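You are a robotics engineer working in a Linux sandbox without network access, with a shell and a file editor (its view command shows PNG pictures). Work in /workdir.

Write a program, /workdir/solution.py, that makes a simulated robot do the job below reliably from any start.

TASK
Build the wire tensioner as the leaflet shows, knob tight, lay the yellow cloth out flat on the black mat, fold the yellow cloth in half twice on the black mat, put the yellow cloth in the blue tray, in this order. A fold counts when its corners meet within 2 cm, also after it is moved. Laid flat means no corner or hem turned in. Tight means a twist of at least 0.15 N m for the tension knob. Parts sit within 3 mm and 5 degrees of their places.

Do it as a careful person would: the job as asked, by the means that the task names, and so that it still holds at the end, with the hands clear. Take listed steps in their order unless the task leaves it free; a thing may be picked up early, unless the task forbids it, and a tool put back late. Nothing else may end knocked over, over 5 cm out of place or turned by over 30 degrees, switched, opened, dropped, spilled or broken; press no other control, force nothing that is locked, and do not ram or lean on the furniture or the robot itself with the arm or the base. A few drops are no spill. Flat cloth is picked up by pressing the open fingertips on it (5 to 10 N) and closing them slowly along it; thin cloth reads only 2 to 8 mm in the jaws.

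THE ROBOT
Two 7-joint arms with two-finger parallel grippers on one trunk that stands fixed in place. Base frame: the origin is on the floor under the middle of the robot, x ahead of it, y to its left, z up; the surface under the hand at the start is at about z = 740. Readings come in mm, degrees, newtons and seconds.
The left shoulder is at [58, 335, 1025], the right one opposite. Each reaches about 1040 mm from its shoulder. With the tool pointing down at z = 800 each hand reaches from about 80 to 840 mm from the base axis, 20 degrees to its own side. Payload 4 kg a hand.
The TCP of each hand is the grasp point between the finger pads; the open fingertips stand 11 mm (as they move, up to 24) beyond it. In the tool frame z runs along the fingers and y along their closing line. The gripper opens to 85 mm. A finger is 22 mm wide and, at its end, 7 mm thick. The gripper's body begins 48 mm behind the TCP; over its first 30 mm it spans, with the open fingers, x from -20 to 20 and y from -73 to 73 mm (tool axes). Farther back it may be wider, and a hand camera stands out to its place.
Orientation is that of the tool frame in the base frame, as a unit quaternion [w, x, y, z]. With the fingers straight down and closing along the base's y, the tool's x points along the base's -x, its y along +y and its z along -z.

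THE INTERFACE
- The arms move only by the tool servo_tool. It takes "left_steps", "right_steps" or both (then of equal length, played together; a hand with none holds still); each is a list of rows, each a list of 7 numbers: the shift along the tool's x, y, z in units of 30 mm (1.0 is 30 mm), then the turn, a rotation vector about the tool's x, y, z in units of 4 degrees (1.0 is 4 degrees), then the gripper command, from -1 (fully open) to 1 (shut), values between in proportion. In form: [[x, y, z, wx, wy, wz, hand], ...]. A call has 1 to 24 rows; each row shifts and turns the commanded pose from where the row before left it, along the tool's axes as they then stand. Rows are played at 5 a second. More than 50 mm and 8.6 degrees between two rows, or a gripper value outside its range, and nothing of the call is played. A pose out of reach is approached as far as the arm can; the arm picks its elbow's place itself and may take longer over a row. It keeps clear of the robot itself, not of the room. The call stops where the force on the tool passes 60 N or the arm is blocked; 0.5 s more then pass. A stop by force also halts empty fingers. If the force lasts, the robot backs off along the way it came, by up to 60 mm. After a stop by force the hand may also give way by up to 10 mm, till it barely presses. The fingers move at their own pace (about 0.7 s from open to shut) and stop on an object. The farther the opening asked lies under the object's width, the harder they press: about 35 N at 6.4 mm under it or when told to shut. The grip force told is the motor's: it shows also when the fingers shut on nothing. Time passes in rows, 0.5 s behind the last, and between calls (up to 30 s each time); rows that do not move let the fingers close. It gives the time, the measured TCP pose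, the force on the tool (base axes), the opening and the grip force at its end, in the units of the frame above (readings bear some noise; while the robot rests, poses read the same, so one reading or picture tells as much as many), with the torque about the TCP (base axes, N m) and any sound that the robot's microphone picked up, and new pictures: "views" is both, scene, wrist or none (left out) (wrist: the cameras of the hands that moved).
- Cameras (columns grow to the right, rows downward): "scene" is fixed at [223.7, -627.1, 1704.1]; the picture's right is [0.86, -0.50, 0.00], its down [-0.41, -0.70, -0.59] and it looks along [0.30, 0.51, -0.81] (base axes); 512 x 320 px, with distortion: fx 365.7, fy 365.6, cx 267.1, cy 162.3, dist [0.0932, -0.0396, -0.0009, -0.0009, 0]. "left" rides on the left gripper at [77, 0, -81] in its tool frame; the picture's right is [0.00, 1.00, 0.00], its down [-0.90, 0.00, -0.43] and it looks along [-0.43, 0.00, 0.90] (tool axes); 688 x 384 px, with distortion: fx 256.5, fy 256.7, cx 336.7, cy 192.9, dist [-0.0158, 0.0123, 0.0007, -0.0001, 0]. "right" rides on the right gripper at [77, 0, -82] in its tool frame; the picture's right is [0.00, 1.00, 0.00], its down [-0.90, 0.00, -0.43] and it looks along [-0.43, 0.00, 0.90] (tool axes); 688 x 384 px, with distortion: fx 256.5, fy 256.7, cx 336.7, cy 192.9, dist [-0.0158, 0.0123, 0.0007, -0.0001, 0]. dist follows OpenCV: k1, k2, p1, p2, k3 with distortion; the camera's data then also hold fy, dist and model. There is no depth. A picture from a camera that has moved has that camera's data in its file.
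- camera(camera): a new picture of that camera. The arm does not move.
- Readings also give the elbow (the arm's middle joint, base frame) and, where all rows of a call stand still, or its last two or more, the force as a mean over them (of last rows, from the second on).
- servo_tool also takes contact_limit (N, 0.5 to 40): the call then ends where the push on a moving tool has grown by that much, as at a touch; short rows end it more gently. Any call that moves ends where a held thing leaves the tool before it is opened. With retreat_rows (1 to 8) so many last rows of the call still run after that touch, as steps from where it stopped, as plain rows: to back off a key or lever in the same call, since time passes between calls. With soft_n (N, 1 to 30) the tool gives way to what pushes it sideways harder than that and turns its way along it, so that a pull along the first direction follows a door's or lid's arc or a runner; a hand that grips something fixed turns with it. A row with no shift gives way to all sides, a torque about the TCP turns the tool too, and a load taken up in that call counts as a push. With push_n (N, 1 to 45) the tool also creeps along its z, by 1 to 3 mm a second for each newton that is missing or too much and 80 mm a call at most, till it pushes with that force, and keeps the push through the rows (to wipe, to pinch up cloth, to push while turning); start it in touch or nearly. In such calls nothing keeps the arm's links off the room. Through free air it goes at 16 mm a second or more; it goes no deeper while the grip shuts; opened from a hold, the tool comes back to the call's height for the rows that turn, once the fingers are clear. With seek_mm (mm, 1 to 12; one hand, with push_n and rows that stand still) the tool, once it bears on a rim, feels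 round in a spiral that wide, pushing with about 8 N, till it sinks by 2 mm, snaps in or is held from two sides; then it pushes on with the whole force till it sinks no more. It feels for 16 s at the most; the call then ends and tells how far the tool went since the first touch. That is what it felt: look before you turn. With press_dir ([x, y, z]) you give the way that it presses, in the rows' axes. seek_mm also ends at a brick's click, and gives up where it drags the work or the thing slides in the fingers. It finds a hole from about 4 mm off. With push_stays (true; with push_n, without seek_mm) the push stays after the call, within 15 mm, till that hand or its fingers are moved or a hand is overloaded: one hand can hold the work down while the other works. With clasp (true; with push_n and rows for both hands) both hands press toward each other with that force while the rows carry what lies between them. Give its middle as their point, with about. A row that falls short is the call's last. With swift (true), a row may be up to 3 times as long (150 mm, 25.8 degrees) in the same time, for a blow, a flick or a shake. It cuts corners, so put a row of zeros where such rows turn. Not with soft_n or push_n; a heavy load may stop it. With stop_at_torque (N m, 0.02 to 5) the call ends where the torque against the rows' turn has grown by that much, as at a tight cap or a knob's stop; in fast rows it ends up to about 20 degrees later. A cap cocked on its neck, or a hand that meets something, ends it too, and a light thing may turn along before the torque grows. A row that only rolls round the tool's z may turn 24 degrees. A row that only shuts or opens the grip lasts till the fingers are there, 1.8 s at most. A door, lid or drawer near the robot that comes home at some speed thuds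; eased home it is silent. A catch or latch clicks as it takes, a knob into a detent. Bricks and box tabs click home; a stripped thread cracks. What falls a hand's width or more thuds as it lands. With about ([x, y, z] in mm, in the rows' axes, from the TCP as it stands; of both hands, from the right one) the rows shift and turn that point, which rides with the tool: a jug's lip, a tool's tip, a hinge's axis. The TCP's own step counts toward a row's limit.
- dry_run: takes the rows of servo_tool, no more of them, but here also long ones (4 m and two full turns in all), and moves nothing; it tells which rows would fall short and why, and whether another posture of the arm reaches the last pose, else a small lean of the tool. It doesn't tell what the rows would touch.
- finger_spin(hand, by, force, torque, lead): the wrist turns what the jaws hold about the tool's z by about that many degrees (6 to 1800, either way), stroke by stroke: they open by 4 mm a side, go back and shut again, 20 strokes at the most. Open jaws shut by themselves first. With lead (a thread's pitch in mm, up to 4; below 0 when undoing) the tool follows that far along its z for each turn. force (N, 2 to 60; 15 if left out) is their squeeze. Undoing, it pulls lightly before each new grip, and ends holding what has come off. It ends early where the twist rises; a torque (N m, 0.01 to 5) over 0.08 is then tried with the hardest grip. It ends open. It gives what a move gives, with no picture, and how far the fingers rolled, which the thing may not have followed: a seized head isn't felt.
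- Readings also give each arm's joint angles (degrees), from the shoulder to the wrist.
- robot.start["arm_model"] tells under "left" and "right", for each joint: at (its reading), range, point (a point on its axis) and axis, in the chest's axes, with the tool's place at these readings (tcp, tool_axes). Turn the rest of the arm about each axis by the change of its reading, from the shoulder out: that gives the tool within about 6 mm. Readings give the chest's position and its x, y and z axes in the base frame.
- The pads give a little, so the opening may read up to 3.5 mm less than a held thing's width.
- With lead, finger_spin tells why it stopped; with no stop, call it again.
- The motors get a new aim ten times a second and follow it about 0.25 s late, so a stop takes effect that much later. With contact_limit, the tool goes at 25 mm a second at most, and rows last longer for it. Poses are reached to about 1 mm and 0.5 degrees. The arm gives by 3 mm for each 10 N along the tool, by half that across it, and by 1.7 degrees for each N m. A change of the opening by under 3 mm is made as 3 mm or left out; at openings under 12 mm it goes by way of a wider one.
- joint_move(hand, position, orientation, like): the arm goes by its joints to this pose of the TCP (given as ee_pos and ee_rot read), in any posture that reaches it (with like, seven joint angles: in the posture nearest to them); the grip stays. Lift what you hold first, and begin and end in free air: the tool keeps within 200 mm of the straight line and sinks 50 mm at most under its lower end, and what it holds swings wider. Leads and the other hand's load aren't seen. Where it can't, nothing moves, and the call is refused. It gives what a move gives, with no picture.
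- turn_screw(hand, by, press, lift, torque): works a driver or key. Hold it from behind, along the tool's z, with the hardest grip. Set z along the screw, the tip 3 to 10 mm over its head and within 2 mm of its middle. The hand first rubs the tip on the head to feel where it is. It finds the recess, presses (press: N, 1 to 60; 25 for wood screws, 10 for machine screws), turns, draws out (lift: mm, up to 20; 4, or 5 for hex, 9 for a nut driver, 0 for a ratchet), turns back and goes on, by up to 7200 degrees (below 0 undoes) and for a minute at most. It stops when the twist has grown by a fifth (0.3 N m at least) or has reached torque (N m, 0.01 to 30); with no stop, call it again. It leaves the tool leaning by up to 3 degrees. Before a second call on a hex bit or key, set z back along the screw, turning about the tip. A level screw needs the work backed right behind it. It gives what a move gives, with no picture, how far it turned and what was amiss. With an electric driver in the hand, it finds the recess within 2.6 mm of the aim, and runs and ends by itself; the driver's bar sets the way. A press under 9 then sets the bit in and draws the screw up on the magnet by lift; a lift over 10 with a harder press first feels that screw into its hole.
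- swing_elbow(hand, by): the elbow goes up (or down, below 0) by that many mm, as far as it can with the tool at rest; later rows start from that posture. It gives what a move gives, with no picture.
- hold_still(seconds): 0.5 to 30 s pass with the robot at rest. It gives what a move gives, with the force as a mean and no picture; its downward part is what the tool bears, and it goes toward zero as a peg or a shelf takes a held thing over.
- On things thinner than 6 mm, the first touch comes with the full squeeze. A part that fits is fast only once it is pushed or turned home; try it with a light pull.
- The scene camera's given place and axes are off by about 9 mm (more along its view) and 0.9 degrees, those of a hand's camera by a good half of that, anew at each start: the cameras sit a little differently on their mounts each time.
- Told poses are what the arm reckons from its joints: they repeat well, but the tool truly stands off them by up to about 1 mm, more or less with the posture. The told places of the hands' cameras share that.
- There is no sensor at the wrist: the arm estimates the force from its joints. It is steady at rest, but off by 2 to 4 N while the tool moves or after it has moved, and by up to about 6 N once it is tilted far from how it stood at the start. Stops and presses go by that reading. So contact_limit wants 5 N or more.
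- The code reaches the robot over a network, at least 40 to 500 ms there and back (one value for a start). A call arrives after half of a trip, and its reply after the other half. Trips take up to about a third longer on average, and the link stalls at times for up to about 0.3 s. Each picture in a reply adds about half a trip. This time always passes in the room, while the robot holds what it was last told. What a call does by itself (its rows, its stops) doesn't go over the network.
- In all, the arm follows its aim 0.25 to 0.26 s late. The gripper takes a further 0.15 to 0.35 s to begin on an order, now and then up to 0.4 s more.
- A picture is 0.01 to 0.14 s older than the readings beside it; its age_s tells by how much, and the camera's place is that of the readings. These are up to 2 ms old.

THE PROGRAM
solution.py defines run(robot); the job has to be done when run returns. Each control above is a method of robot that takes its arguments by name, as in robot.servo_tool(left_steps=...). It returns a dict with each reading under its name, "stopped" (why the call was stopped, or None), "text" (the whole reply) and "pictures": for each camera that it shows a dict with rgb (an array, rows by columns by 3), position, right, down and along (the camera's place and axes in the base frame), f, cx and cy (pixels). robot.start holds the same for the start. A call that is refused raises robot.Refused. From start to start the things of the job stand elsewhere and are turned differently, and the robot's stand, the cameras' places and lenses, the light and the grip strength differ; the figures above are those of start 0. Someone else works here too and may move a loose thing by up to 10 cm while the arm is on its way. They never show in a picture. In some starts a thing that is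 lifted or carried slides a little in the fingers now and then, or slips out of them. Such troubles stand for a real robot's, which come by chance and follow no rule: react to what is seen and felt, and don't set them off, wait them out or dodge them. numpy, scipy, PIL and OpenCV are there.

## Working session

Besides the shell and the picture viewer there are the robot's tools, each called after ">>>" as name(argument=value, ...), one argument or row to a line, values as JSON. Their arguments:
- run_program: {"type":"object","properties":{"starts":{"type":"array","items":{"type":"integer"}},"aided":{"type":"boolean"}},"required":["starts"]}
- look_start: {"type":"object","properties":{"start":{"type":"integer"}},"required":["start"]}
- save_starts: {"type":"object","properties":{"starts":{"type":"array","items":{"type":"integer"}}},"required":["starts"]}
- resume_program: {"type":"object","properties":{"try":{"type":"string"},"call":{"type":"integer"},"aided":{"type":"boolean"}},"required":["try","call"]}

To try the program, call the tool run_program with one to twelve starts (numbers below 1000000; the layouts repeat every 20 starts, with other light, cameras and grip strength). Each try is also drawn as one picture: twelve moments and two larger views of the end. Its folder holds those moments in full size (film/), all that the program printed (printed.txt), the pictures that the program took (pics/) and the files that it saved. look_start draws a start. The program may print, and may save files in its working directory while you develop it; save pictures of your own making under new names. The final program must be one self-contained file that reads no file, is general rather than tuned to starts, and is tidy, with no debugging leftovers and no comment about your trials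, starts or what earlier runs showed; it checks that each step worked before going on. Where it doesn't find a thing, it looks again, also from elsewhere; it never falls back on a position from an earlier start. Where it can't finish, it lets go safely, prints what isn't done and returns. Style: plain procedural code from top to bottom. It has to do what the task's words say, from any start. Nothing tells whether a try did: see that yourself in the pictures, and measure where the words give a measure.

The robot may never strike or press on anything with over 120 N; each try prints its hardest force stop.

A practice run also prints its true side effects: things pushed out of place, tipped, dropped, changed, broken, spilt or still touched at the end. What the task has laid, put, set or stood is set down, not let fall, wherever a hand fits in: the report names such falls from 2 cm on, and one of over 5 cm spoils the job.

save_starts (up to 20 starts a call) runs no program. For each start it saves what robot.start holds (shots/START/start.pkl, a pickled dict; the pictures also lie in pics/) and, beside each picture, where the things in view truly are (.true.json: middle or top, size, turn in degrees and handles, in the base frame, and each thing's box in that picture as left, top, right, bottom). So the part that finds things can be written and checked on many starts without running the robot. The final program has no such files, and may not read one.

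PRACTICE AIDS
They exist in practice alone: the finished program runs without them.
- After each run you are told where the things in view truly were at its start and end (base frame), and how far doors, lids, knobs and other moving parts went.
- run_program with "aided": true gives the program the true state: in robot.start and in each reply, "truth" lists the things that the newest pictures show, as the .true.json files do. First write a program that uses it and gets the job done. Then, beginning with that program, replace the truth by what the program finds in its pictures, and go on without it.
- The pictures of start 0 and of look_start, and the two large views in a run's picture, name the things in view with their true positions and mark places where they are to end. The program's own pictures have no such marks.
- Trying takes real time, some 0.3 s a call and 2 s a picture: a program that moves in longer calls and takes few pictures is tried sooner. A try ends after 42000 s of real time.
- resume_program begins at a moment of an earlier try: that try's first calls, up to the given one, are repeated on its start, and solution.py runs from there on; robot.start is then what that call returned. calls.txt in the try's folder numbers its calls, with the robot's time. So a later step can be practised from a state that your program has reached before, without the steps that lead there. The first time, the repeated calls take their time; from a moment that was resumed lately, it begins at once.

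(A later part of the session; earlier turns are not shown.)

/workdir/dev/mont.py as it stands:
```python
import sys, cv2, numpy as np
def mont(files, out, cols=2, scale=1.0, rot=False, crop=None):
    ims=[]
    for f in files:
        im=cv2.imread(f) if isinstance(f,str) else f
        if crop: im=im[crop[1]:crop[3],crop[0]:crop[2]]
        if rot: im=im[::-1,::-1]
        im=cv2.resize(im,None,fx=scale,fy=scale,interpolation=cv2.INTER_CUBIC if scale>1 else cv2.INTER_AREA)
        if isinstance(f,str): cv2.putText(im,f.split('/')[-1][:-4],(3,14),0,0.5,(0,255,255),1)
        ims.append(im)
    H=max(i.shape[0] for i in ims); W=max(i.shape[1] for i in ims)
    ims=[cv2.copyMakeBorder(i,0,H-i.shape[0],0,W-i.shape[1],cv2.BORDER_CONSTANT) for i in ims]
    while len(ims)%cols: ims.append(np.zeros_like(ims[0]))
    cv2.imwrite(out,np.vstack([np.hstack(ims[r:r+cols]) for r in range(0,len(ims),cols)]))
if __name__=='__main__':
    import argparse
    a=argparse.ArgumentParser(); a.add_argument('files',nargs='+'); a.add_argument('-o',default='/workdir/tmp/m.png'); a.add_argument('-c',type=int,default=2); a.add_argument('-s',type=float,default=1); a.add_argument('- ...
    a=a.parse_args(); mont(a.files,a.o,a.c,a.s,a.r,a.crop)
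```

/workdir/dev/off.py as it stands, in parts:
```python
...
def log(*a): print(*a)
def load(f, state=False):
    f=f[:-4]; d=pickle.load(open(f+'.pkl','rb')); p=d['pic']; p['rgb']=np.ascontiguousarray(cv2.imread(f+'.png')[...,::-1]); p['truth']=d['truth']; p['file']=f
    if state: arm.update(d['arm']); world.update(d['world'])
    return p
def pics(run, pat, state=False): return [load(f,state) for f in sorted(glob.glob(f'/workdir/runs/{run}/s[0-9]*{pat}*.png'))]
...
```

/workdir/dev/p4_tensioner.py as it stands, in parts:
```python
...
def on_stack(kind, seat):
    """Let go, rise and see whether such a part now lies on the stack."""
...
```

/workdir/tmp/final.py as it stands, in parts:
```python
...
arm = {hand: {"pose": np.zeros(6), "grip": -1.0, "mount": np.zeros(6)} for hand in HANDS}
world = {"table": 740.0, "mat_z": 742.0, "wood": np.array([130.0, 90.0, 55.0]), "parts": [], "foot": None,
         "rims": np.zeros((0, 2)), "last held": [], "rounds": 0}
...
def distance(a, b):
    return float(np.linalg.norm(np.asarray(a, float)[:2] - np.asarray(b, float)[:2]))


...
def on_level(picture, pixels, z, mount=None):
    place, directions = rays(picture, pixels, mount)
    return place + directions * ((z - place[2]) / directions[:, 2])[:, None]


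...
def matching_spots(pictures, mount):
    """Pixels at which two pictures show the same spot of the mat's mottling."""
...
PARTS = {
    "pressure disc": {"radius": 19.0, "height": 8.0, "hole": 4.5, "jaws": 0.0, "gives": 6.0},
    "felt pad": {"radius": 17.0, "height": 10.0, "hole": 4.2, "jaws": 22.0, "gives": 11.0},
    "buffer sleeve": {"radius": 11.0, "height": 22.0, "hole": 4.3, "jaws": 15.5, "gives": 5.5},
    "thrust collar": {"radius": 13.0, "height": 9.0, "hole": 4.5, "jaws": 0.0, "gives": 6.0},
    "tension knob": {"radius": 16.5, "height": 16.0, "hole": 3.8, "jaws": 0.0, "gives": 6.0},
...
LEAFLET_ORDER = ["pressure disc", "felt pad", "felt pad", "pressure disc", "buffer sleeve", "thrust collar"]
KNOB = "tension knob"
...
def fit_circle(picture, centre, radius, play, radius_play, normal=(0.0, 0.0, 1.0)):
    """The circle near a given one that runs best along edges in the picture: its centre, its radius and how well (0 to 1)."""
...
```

View /workdir/tmp/m1.png

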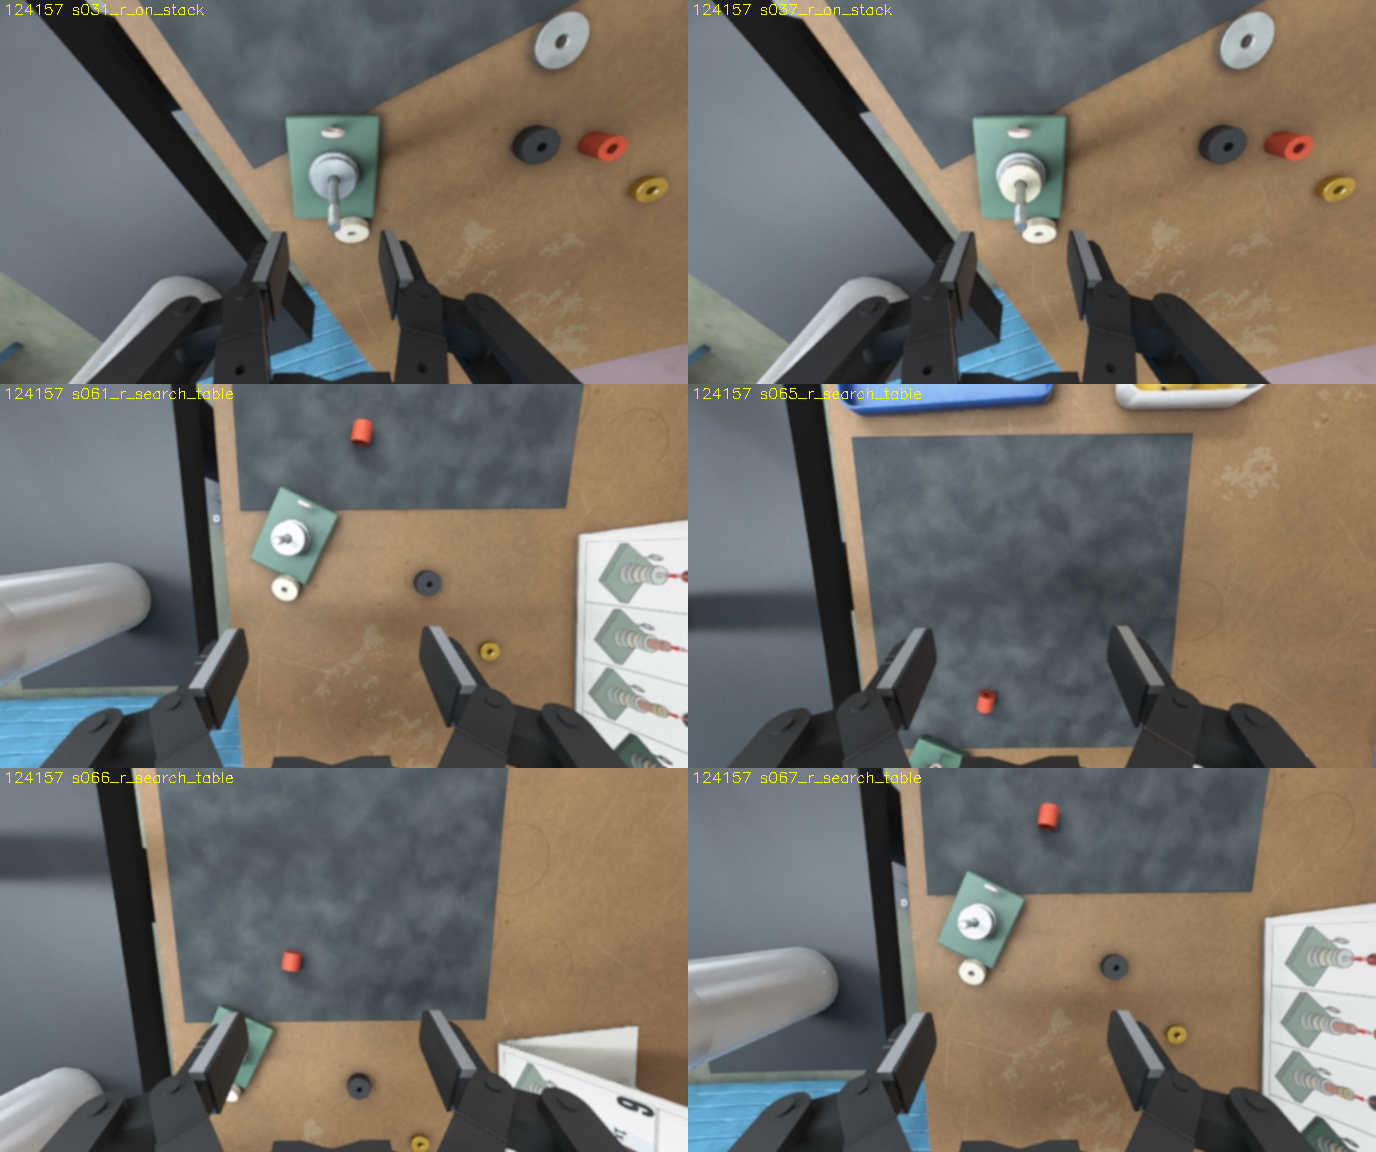

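```bash
cd /workdir/dev; cat > os1.py <<'E'
exec(open('/workdir/dev/off.py').read())
import collections
ORDER=LEAFLET_ORDER+[KNOB]
res=collections.defaultdict(list)
fs=[f for r in ('101','104','105','110','121','122','124') for f in sorted(glob.glob(f'/workdir/runs/{r}_*/s*on_stack.png'))]
print(len(fs))
first=True
for f in fs:
    p=load(f,True); T=p['truth']
    if first: print({k:v for k,v in T.items() if k in PARTS}); first=False
    if 'stud' not in world or not T: continue
    on=[]
    for k in PARTS:
        for t in T.get(k,[]):
            m=t.get('middle') or t.get('top')
            if distance(m,world['stud'])<4: on.append((m[2],k))
    on=[k for z,k in sorted(on)]
    n=len(on)
    if on!=ORDER[:n] or n>6: continue
    for j in (n-1,n):
        if j<0 or j>5: continue
        k=ORDER[j]; seat=81-sum(PARTS[q]['height'] for q in ORDER[:j+1]); top=world['stud']-seat*world['axis']
        s=[fit_circle(p,top,PARTS[k]['radius'],pl,0.0)[2] for pl in (2.0,1.0)]
        res[(j,k,j<n)].append((*s,f[14:32]))
for k in sorted(res):
    v=np.array([r[:2] for r in res[k]])
    print(k,len(v),np.percentile(v[:,0],[0,3,50,97,100]),np.percentile(v[:,1],[0,3,50,97,100]), [(round(r[0],2),r[2]) for r in sorted(res[k])[:3]] if k[2] else '')
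E
python3 os1.py | cut -c1-900
```

```text
692
{'pressure disc': [{'name': 'pressure disc', 'centre': [613.0, -270.0, 744.0], 'size': [38.0, 38.0, 8.0], 'yaw': 158.0, 'tilt': 0, 'foot_top_z': [740.0, 748.0]}, {'name': 'pressure disc', 'centre': [290.0, -241.0, 767.0], 'size': [38.0, 38.0, 8.0], 'yaw': 117.0, 'tilt': 2, 'foot_top_z': [763.0, 772.0]}], 'felt pad': [{'name': 'felt pad', 'centre': [445.0, -384.0, 745.0], 'size': [34.0, 34.0, 10.0], 'yaw': -32.0, 'tilt': 0, 'foot_top_z': [740.0, 750.0]}, {'name': 'felt pad', 'centre': [276.0, -416.0, 745.0], 'size': [34.0, 34.0, 10.0], 'yaw': 69.0, 'tilt': 0, 'foot_top_z': [740.0, 750.0]}], 'buffer sleeve': [{'name': 'buffer sleeve', 'centre': [577.0, -331.0, 751.0], 'size': [22.0, 21.0, 22.0], 'yaw': 101.0, 'tilt': 0, 'foot_top_z': [740.0, 762.0]}], 'thrust collar': [{'name': 'thrust collar', 'centre': [549.0, -277.0, 744.0], 'size': [26.0, 26.0, 9.0], 'yaw': -5.0, 'tilt': 0, 'foot_top_zTraceback (most recent call last):
  File "/workdir/dev/os1.py", line 16, in <module>
    if distance(m,world['stud'])<4: on.append((m[2],k))
       ~~~~~~~~^^^^^^^^^^^^^^^^^
  File "/workdir/dev/p1_core.py", line 51, in distance
    return float(np.linalg.norm(np.asarray(a, float)[:2] - np.asarray(b, float)[:2]))
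                                ~~~~~~~~~~~~~~~~~~~~^^^^
IndexError: too many indices for array: array is 0-dimensional, but 1 were indexed
```

```bash
cd /workdir/dev; cat > cal1.py <<'E'
exec(open('/workdir/dev/off.py').read())
for run in sys.argv[1:]:
    P=pics(run,'r_calibrate',True); pics(run,'015_r_search',True)
    m=arm['right']['mount'].copy(); print(run,m,[round(p.get('age_s',0),2) for p in P])
    for i,j,a,b in matching_spots(P,m):
        d=(on_level(P[i],a,world['mat_z'],m)-on_level(P[j],b,world['mat_z'],m))[:,:2]
        print(' ',i,j,len(a),d.mean(0),d.std(0))
    print([ (p['pose']-pickle.load(open(p['file']+'.pkl','rb'))['arm']['right']['pose']).round(1).tolist() for p in P])
E
python3 cal1.py 124_start148 124_start153 124_start147; grep -n "camera" ../runs/124_start148/calls.txt | sed -n 9,14p | cut -c1-200; sed -n 30,46p ../runs/124_start148/calls.txt | cut -c1-150
```

```text
124_start148 [0. 0. 0. 0. 0. 0.] [0.1, 0.1, 0.12, 0.12, 0.13, 0.11]
  0 1 91 [-6.47  0.86] [0.43 0.46]
  0 2 62 [-2.49 -1.25] [0.98 0.54]
  0 3 43 [ 3.4  -0.57] [0.58 1.36]
  0 4 86 [-3.73  0.57] [0.73 0.54]
  0 5 40 [-3.27  5.25] [0.67 0.79]
  1 2 62 [ 3.84 -2.07] [0.94 0.66]
  1 3 28 [ 9.45 -1.07] [0.91 0.63]
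  1 4 75 [ 2.72 -0.66] [0.71 0.58]
  1 5 45 [3.12 4.62] [0.57 0.59]
  2 3 8 [5.8  1.43] [0.35 0.88]
  2 4 54 [-1.06  1.78] [1.49 0.81]
  2 5 43 [-0.65  6.7 ] [0.96 0.52]
  3 4 46 [-7.2   1.48] [0.87 1.59]
  3 5 28 [-7.16  5.94] [0.53 0.78]
  4 5 63 [0.16 4.58] [0.81 1.08]
[[0.0, 0.4, -0.5, -0.0, 0.2, -0.1], [0.5, 0.2, 0.3, 0.2, -0.1, -0.6], [0.1, 0.5, -0.0, -0.1, 0.0, 0.0], [-0.5, 0.2, -0.5, -0.1, -0.2, 0.1], [0.7, 0.8, 0.9, -0.2, 0.0, 0.4], [0.6, 0.0, -0.3, -0.1, -0.3, -0.2]]
124_start153 [0. 0. 0. 0. 0. 0.] [0.1, 0.1, 0.1, 0.1, 0.11, 0.12]
  0 1 103 [2.94 2.04] [0.43 0.28]
  0 2 65 [0.   1.31] [1.26 0.54]
  0 3 52 [-1.04  6.86] [0.86 0.74]
  0 4 92 [0.74 0.38] [0.33 0.35]
  0 5 45 [-4.75 -2.11] [0.78 0.6 ]
  1 2 64 [-2.97 -0.75] [1.   0.48]
  1 3 41 [-4.19  4.56] [0.72 0.71]
  1 4 87 [-2.2  -1.64] [0.25 0.32]
  1 5 51 [-7.61 -4.2 ] [0.47 0.36]
  2 3 17 [-1.24  5.19] [0.38 0.54]
  2 4 62 [ 0.63 -1.07] [1.06 0.77]
  2 5 47 [-4.91 -3.68] [0.76 0.77]
  3 4 50 [ 1.6  -6.49] [0.77 0.85]
  3 5 31 [-4.14 -8.8 ] [0.71 0.64]
  4 5 64 [-5.6  -2.35] [0.54 0.44]
[[0.1, 0.3, -0.4, 0.1, 0.1, 0.1], [0.1, 0.4, -0.0, -0.1, 0.1, 0.2], [0.6, 0.4, 0.3, -0.0, -0.0, -0.1], [0.1, 0.4, -0.1, 0.1, -0.1, -0.2], [0.0, 0.2, -0.2, 0.1, -0.1, 0.1], [-0.2, 0.4, -0.1, 0.1, 0.1, -0.1]]
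124_start147 [0. 0. 0. 0. 0. 0.] [0.03, 0.02, 0.05, 0.03, 0.05, 0.05]
  0 1 100 [-0.14  1.18] [0.46 0.31]
  0 2 65 [0.   0.62] [0.25 0.5 ]
  0 3 48 [3.28 6.61] [0.18 0.41]
  0 4 94 [-1.27  0.07] [0.34 0.32]
  0 5 52 [-7.77  4.53] [0.41 0.33]
  1 2 66 [ 0.13 -0.59] [0.29 0.3 ]
  1 3 35 [3.36 5.48] [0.31 0.38]
  1 4 86 [-1.1  -1.09] [0.2  0.35]
  1 5 55 [-7.54  3.41] [0.41 0.3 ]
  2 3 15 [3.18 6.35] [0.26 0.69]
  2 4 61 [-1.26 -0.43] [0.27 0.33]
  2 5 47 [-7.7   4.06] [0.42 0.43]
  3 4 50 [-4.62 -6.41] [0.25 0.48]
  3 5 33 [-11.21  -1.8 ] [0.4  0.39]
  4 5 66 [-6.5   4.51] [0.31 0.27]
[[-0.2, 0.3, -0.2, -0.0, 0.4, 0.4], [0.0, 0.0, -0.3, 0.0, 0.3, -0.0], [0.1, 0.0, -0.4, -0.0, 0.4, -0.1], [-0.4, -0.0, -0.2, 0.0, -0.1, 0.4], [-0.1, 0.1, -0.3, 0.1, 0.2, -0.1], [0.5, 0.4, -0.3, 0.1, -0.1, -0.4]]
23:23 43.9 s camera
25:25 45.7 s camera
27:27 47.8 s camera
29:29 50.5 s camera
31:31 53.4 s camera
33:33 56.5 s camera
30 53.4 s servo_tool
31 53.4 s camera
32 56.4 s servo_tool
33 56.5 s camera
34 62.2 s servo_tool
35 62.2 s camera
36 64.5 s servo_tool
37 64.6 s camera
38 67.5 s servo_tool
39 67.5 s camera
40 70.4 s servo_tool
41 70.5 s camera
42 73.1 s servo_tool
43 73.2 s camera
44 76.0 s servo_tool
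45 76.1 s camera
46 78.7 s servo_tool
```

```bash
cd /workdir/dev; sed -i "s/m=t.get('middle') or t.get('top')/m=t['centre']/; s/if first: print.*//" os1.py; python3 os1.py | cut -c1-400
cat > cal2.py <<'E'
exec(open('/workdir/dev/off.py').read())
import re
R=[]
for d in [d for r in ('101','104','105','110','121','122','124') for d in sorted(glob.glob(f'/workdir/runs/{r}_*'))]:
    L=open(d+'/log.txt').read()
    sp=[float(x) for x in re.findall(r'mount right .*\] ([\d.]+)\n',L)]
    if not sp: continue
    D=[pickle.load(open(f,'rb')) for f in sorted(glob.glob(d+'/s*r_calibrate.pkl'))]
    age=np.mean([x['pic']['age_s'] for x in D])
    C=[l.split() for l in open(d+'/calls.txt')]; C=[c for c in C if len(c)>3 and c[0].isdigit()]
    trip=np.mean([float(C[i][1])-float(C[i-1][1]) for i in range(1,min(120,len(C))) if C[i][3]=='camera'])
    sh=[[float(v) for v in m.split()] for m in re.findall(r'in hand \[[^\]]*\] \[([^\]]*)\]',L)]
    R.append((trip-age,age,sp[0],np.median([s[0] for s in sh]) if sh else 0,L.count('] seek')))
R=np.array(sorted(R))
for k in range(0,len(R),7): print(R[k:k+7,0].mean().round(2), R[k:k+7,2], R[k:k+7,3].round(1), R[k:k+7,4].astype(int))
E
python3 cal2.py
```

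```text
692
(0, 'pressure disc', False) 22 [0.35 0.35 0.41 0.53 0.56] [0.4  0.4  0.46 0.54 0.54] 
(0, 'pressure disc', True) 89 [0.59 0.63 0.7  0.79 0.84] [0.62 0.67 0.74 0.84 0.86] [(0.59, '110_start117/s025_'), (0.61, '121_start124/s027_'), (0.63, '101_start77/s025_r')]
(1, 'felt pad', False) 89 [0.29 0.34 0.47 0.59 0.61] [0.32 0.35 0.43 0.54 0.6 ] 
(1, 'felt pad', True) 82 [0.64 0.71 0.85 0.91 0.92] [0.65 0.74 0.87 0.92 0.92] [(0.64, '105_start102/s043_'), (0.68, '101_start79/s031_r'), (0.71, '104_start87/s031_r')]
(2, 'felt pad', False) 82 [0.3  0.32 0.47 0.59 0.64] [0.32 0.34 0.43 0.53 0.55] 
(2, 'felt pad', True) 78 [0.69 0.71 0.85 0.89 0.89] [0.72 0.74 0.87 0.9  0.9 ] [(0.69, '101_start79/s037_r'), (0.69, '104_start99/s037_r'), (0.71, '121_start137/s037_')]
(3, 'pressure disc', False) 78 [0.31 0.34 0.4  0.44 0.46] [0.41 0.41 0.46 0.51 0.52] 
(3, 'pressure disc', True) 82 [0.7  0.74 0.84 0.88 0.89] [0.71 0.74 0.85 0.89 0.91] [(0.7, '121_start136/s043_'), (0.73, '110_start114/s046_'), (0.73, '110_start117/s043_')]
(4, 'buffer sleeve', False) 82 [0.3  0.32 0.41 0.48 0.52] [0.35 0.4  0.49 0.55 0.57] 
(4, 'buffer sleeve', True) 78 [0.52 0.65 0.73 0.8  0.81] [0.5  0.61 0.77 0.84 0.86] [(0.52, '121_start130/s049_'), (0.62, '104_start96/s049_r'), (0.65, '110_start121/s062_')]
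(5, 'thrust collar', False) 78 [0.32 0.34 0.4  0.47 0.51] [0.38 0.41 0.48 0.55 0.59] 
(5, 'thrust collar', True) 78 [0.7  0.74 0.82 0.88 0.89] [0.72 0.75 0.83 0.89 0.89] [(0.7, '101_start81/s055_r'), (0.71, '121_start136/s055_'), (0.73, '124_start148/s154_')]
-0.03 [0.28 0.39 0.33 0.46 0.52 0.21 0.23] [ 1.6  0.   0.   1.  -2.6 -0.6 -0.4] [2 2 1 1 4 1 3]
0.01 [0.21 0.25 0.19 0.24 0.28 0.18 0.22] [ 1.  -0.1  0.2  0.5  0.   0.3  0.3] [2 2 3 1 1 0 0]
0.04 [0.25 0.28 0.17 0.19 0.13 0.21 0.28] [ 0.2  0.6  0.3 -1.   0.   0.  -0.3] [1 1 1 1 0 1 1]
0.06 [0.19 0.26 0.26 0.22 0.24 0.18 0.24] [ 0.4  0.   0.6 -0.5  0.   0.5  0. ] [2 3 1 0 0 1 0]
0.07 [0.18 0.16 0.39 0.16 0.21 0.16 0.18] [ 0.3  0.2 -0.9 -0.5 -0.6  0.2 -1.1] [0 2 3 2 2 0 2]
0.09 [0.17 0.25 0.26 0.21 0.22 0.15 0.21] [ 0.   0.1  0.  -0.3  0.2 -0.2 -0.7] [0 0 1 0 1 0 0]
0.11 [0.2  0.19 0.25 0.27 0.26 0.25 0.21] [-0.6 -0.5 -0.7  0.6  0.9  0.7  0.3] [0 0 1 0 0 0 0]
0.13 [0.19 0.23 0.23 0.22 0.21 0.2  0.24] [-0.2 -0.3 -0.4  0.7  0.2  0.4  0. ] [2 0 1 1 1 0 1]
0.18 [0.18 0.17 0.23 0.21 0.19 0.29 0.26] [-0.2  0.6 -0.3  0.   0.   0.5  0.5] [1 0 0 1 0 1 1]
0.22 [0.22 0.18 0.22 0.27 0.16 0.22 0.23] [ 0.5  0.4  0.  -0.4 -0.2 -0.4  0.2] [0 1 0 0 3 1 0]
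0.27 [0.19 0.23 0.23 0.24 0.18 0.2  0.24] [ 0.2  0.6  0.4  1.1  0.4  0.4 -0.5] [1 0 0 1 4 1 1]
0.33 [0.18 0.21 0.19 0.23 0.22 0.22 0.17] [-0.5  0.3  1.2  0.2 -0.3  0.4  0. ] [5 1 1 1 1 1 1]
```

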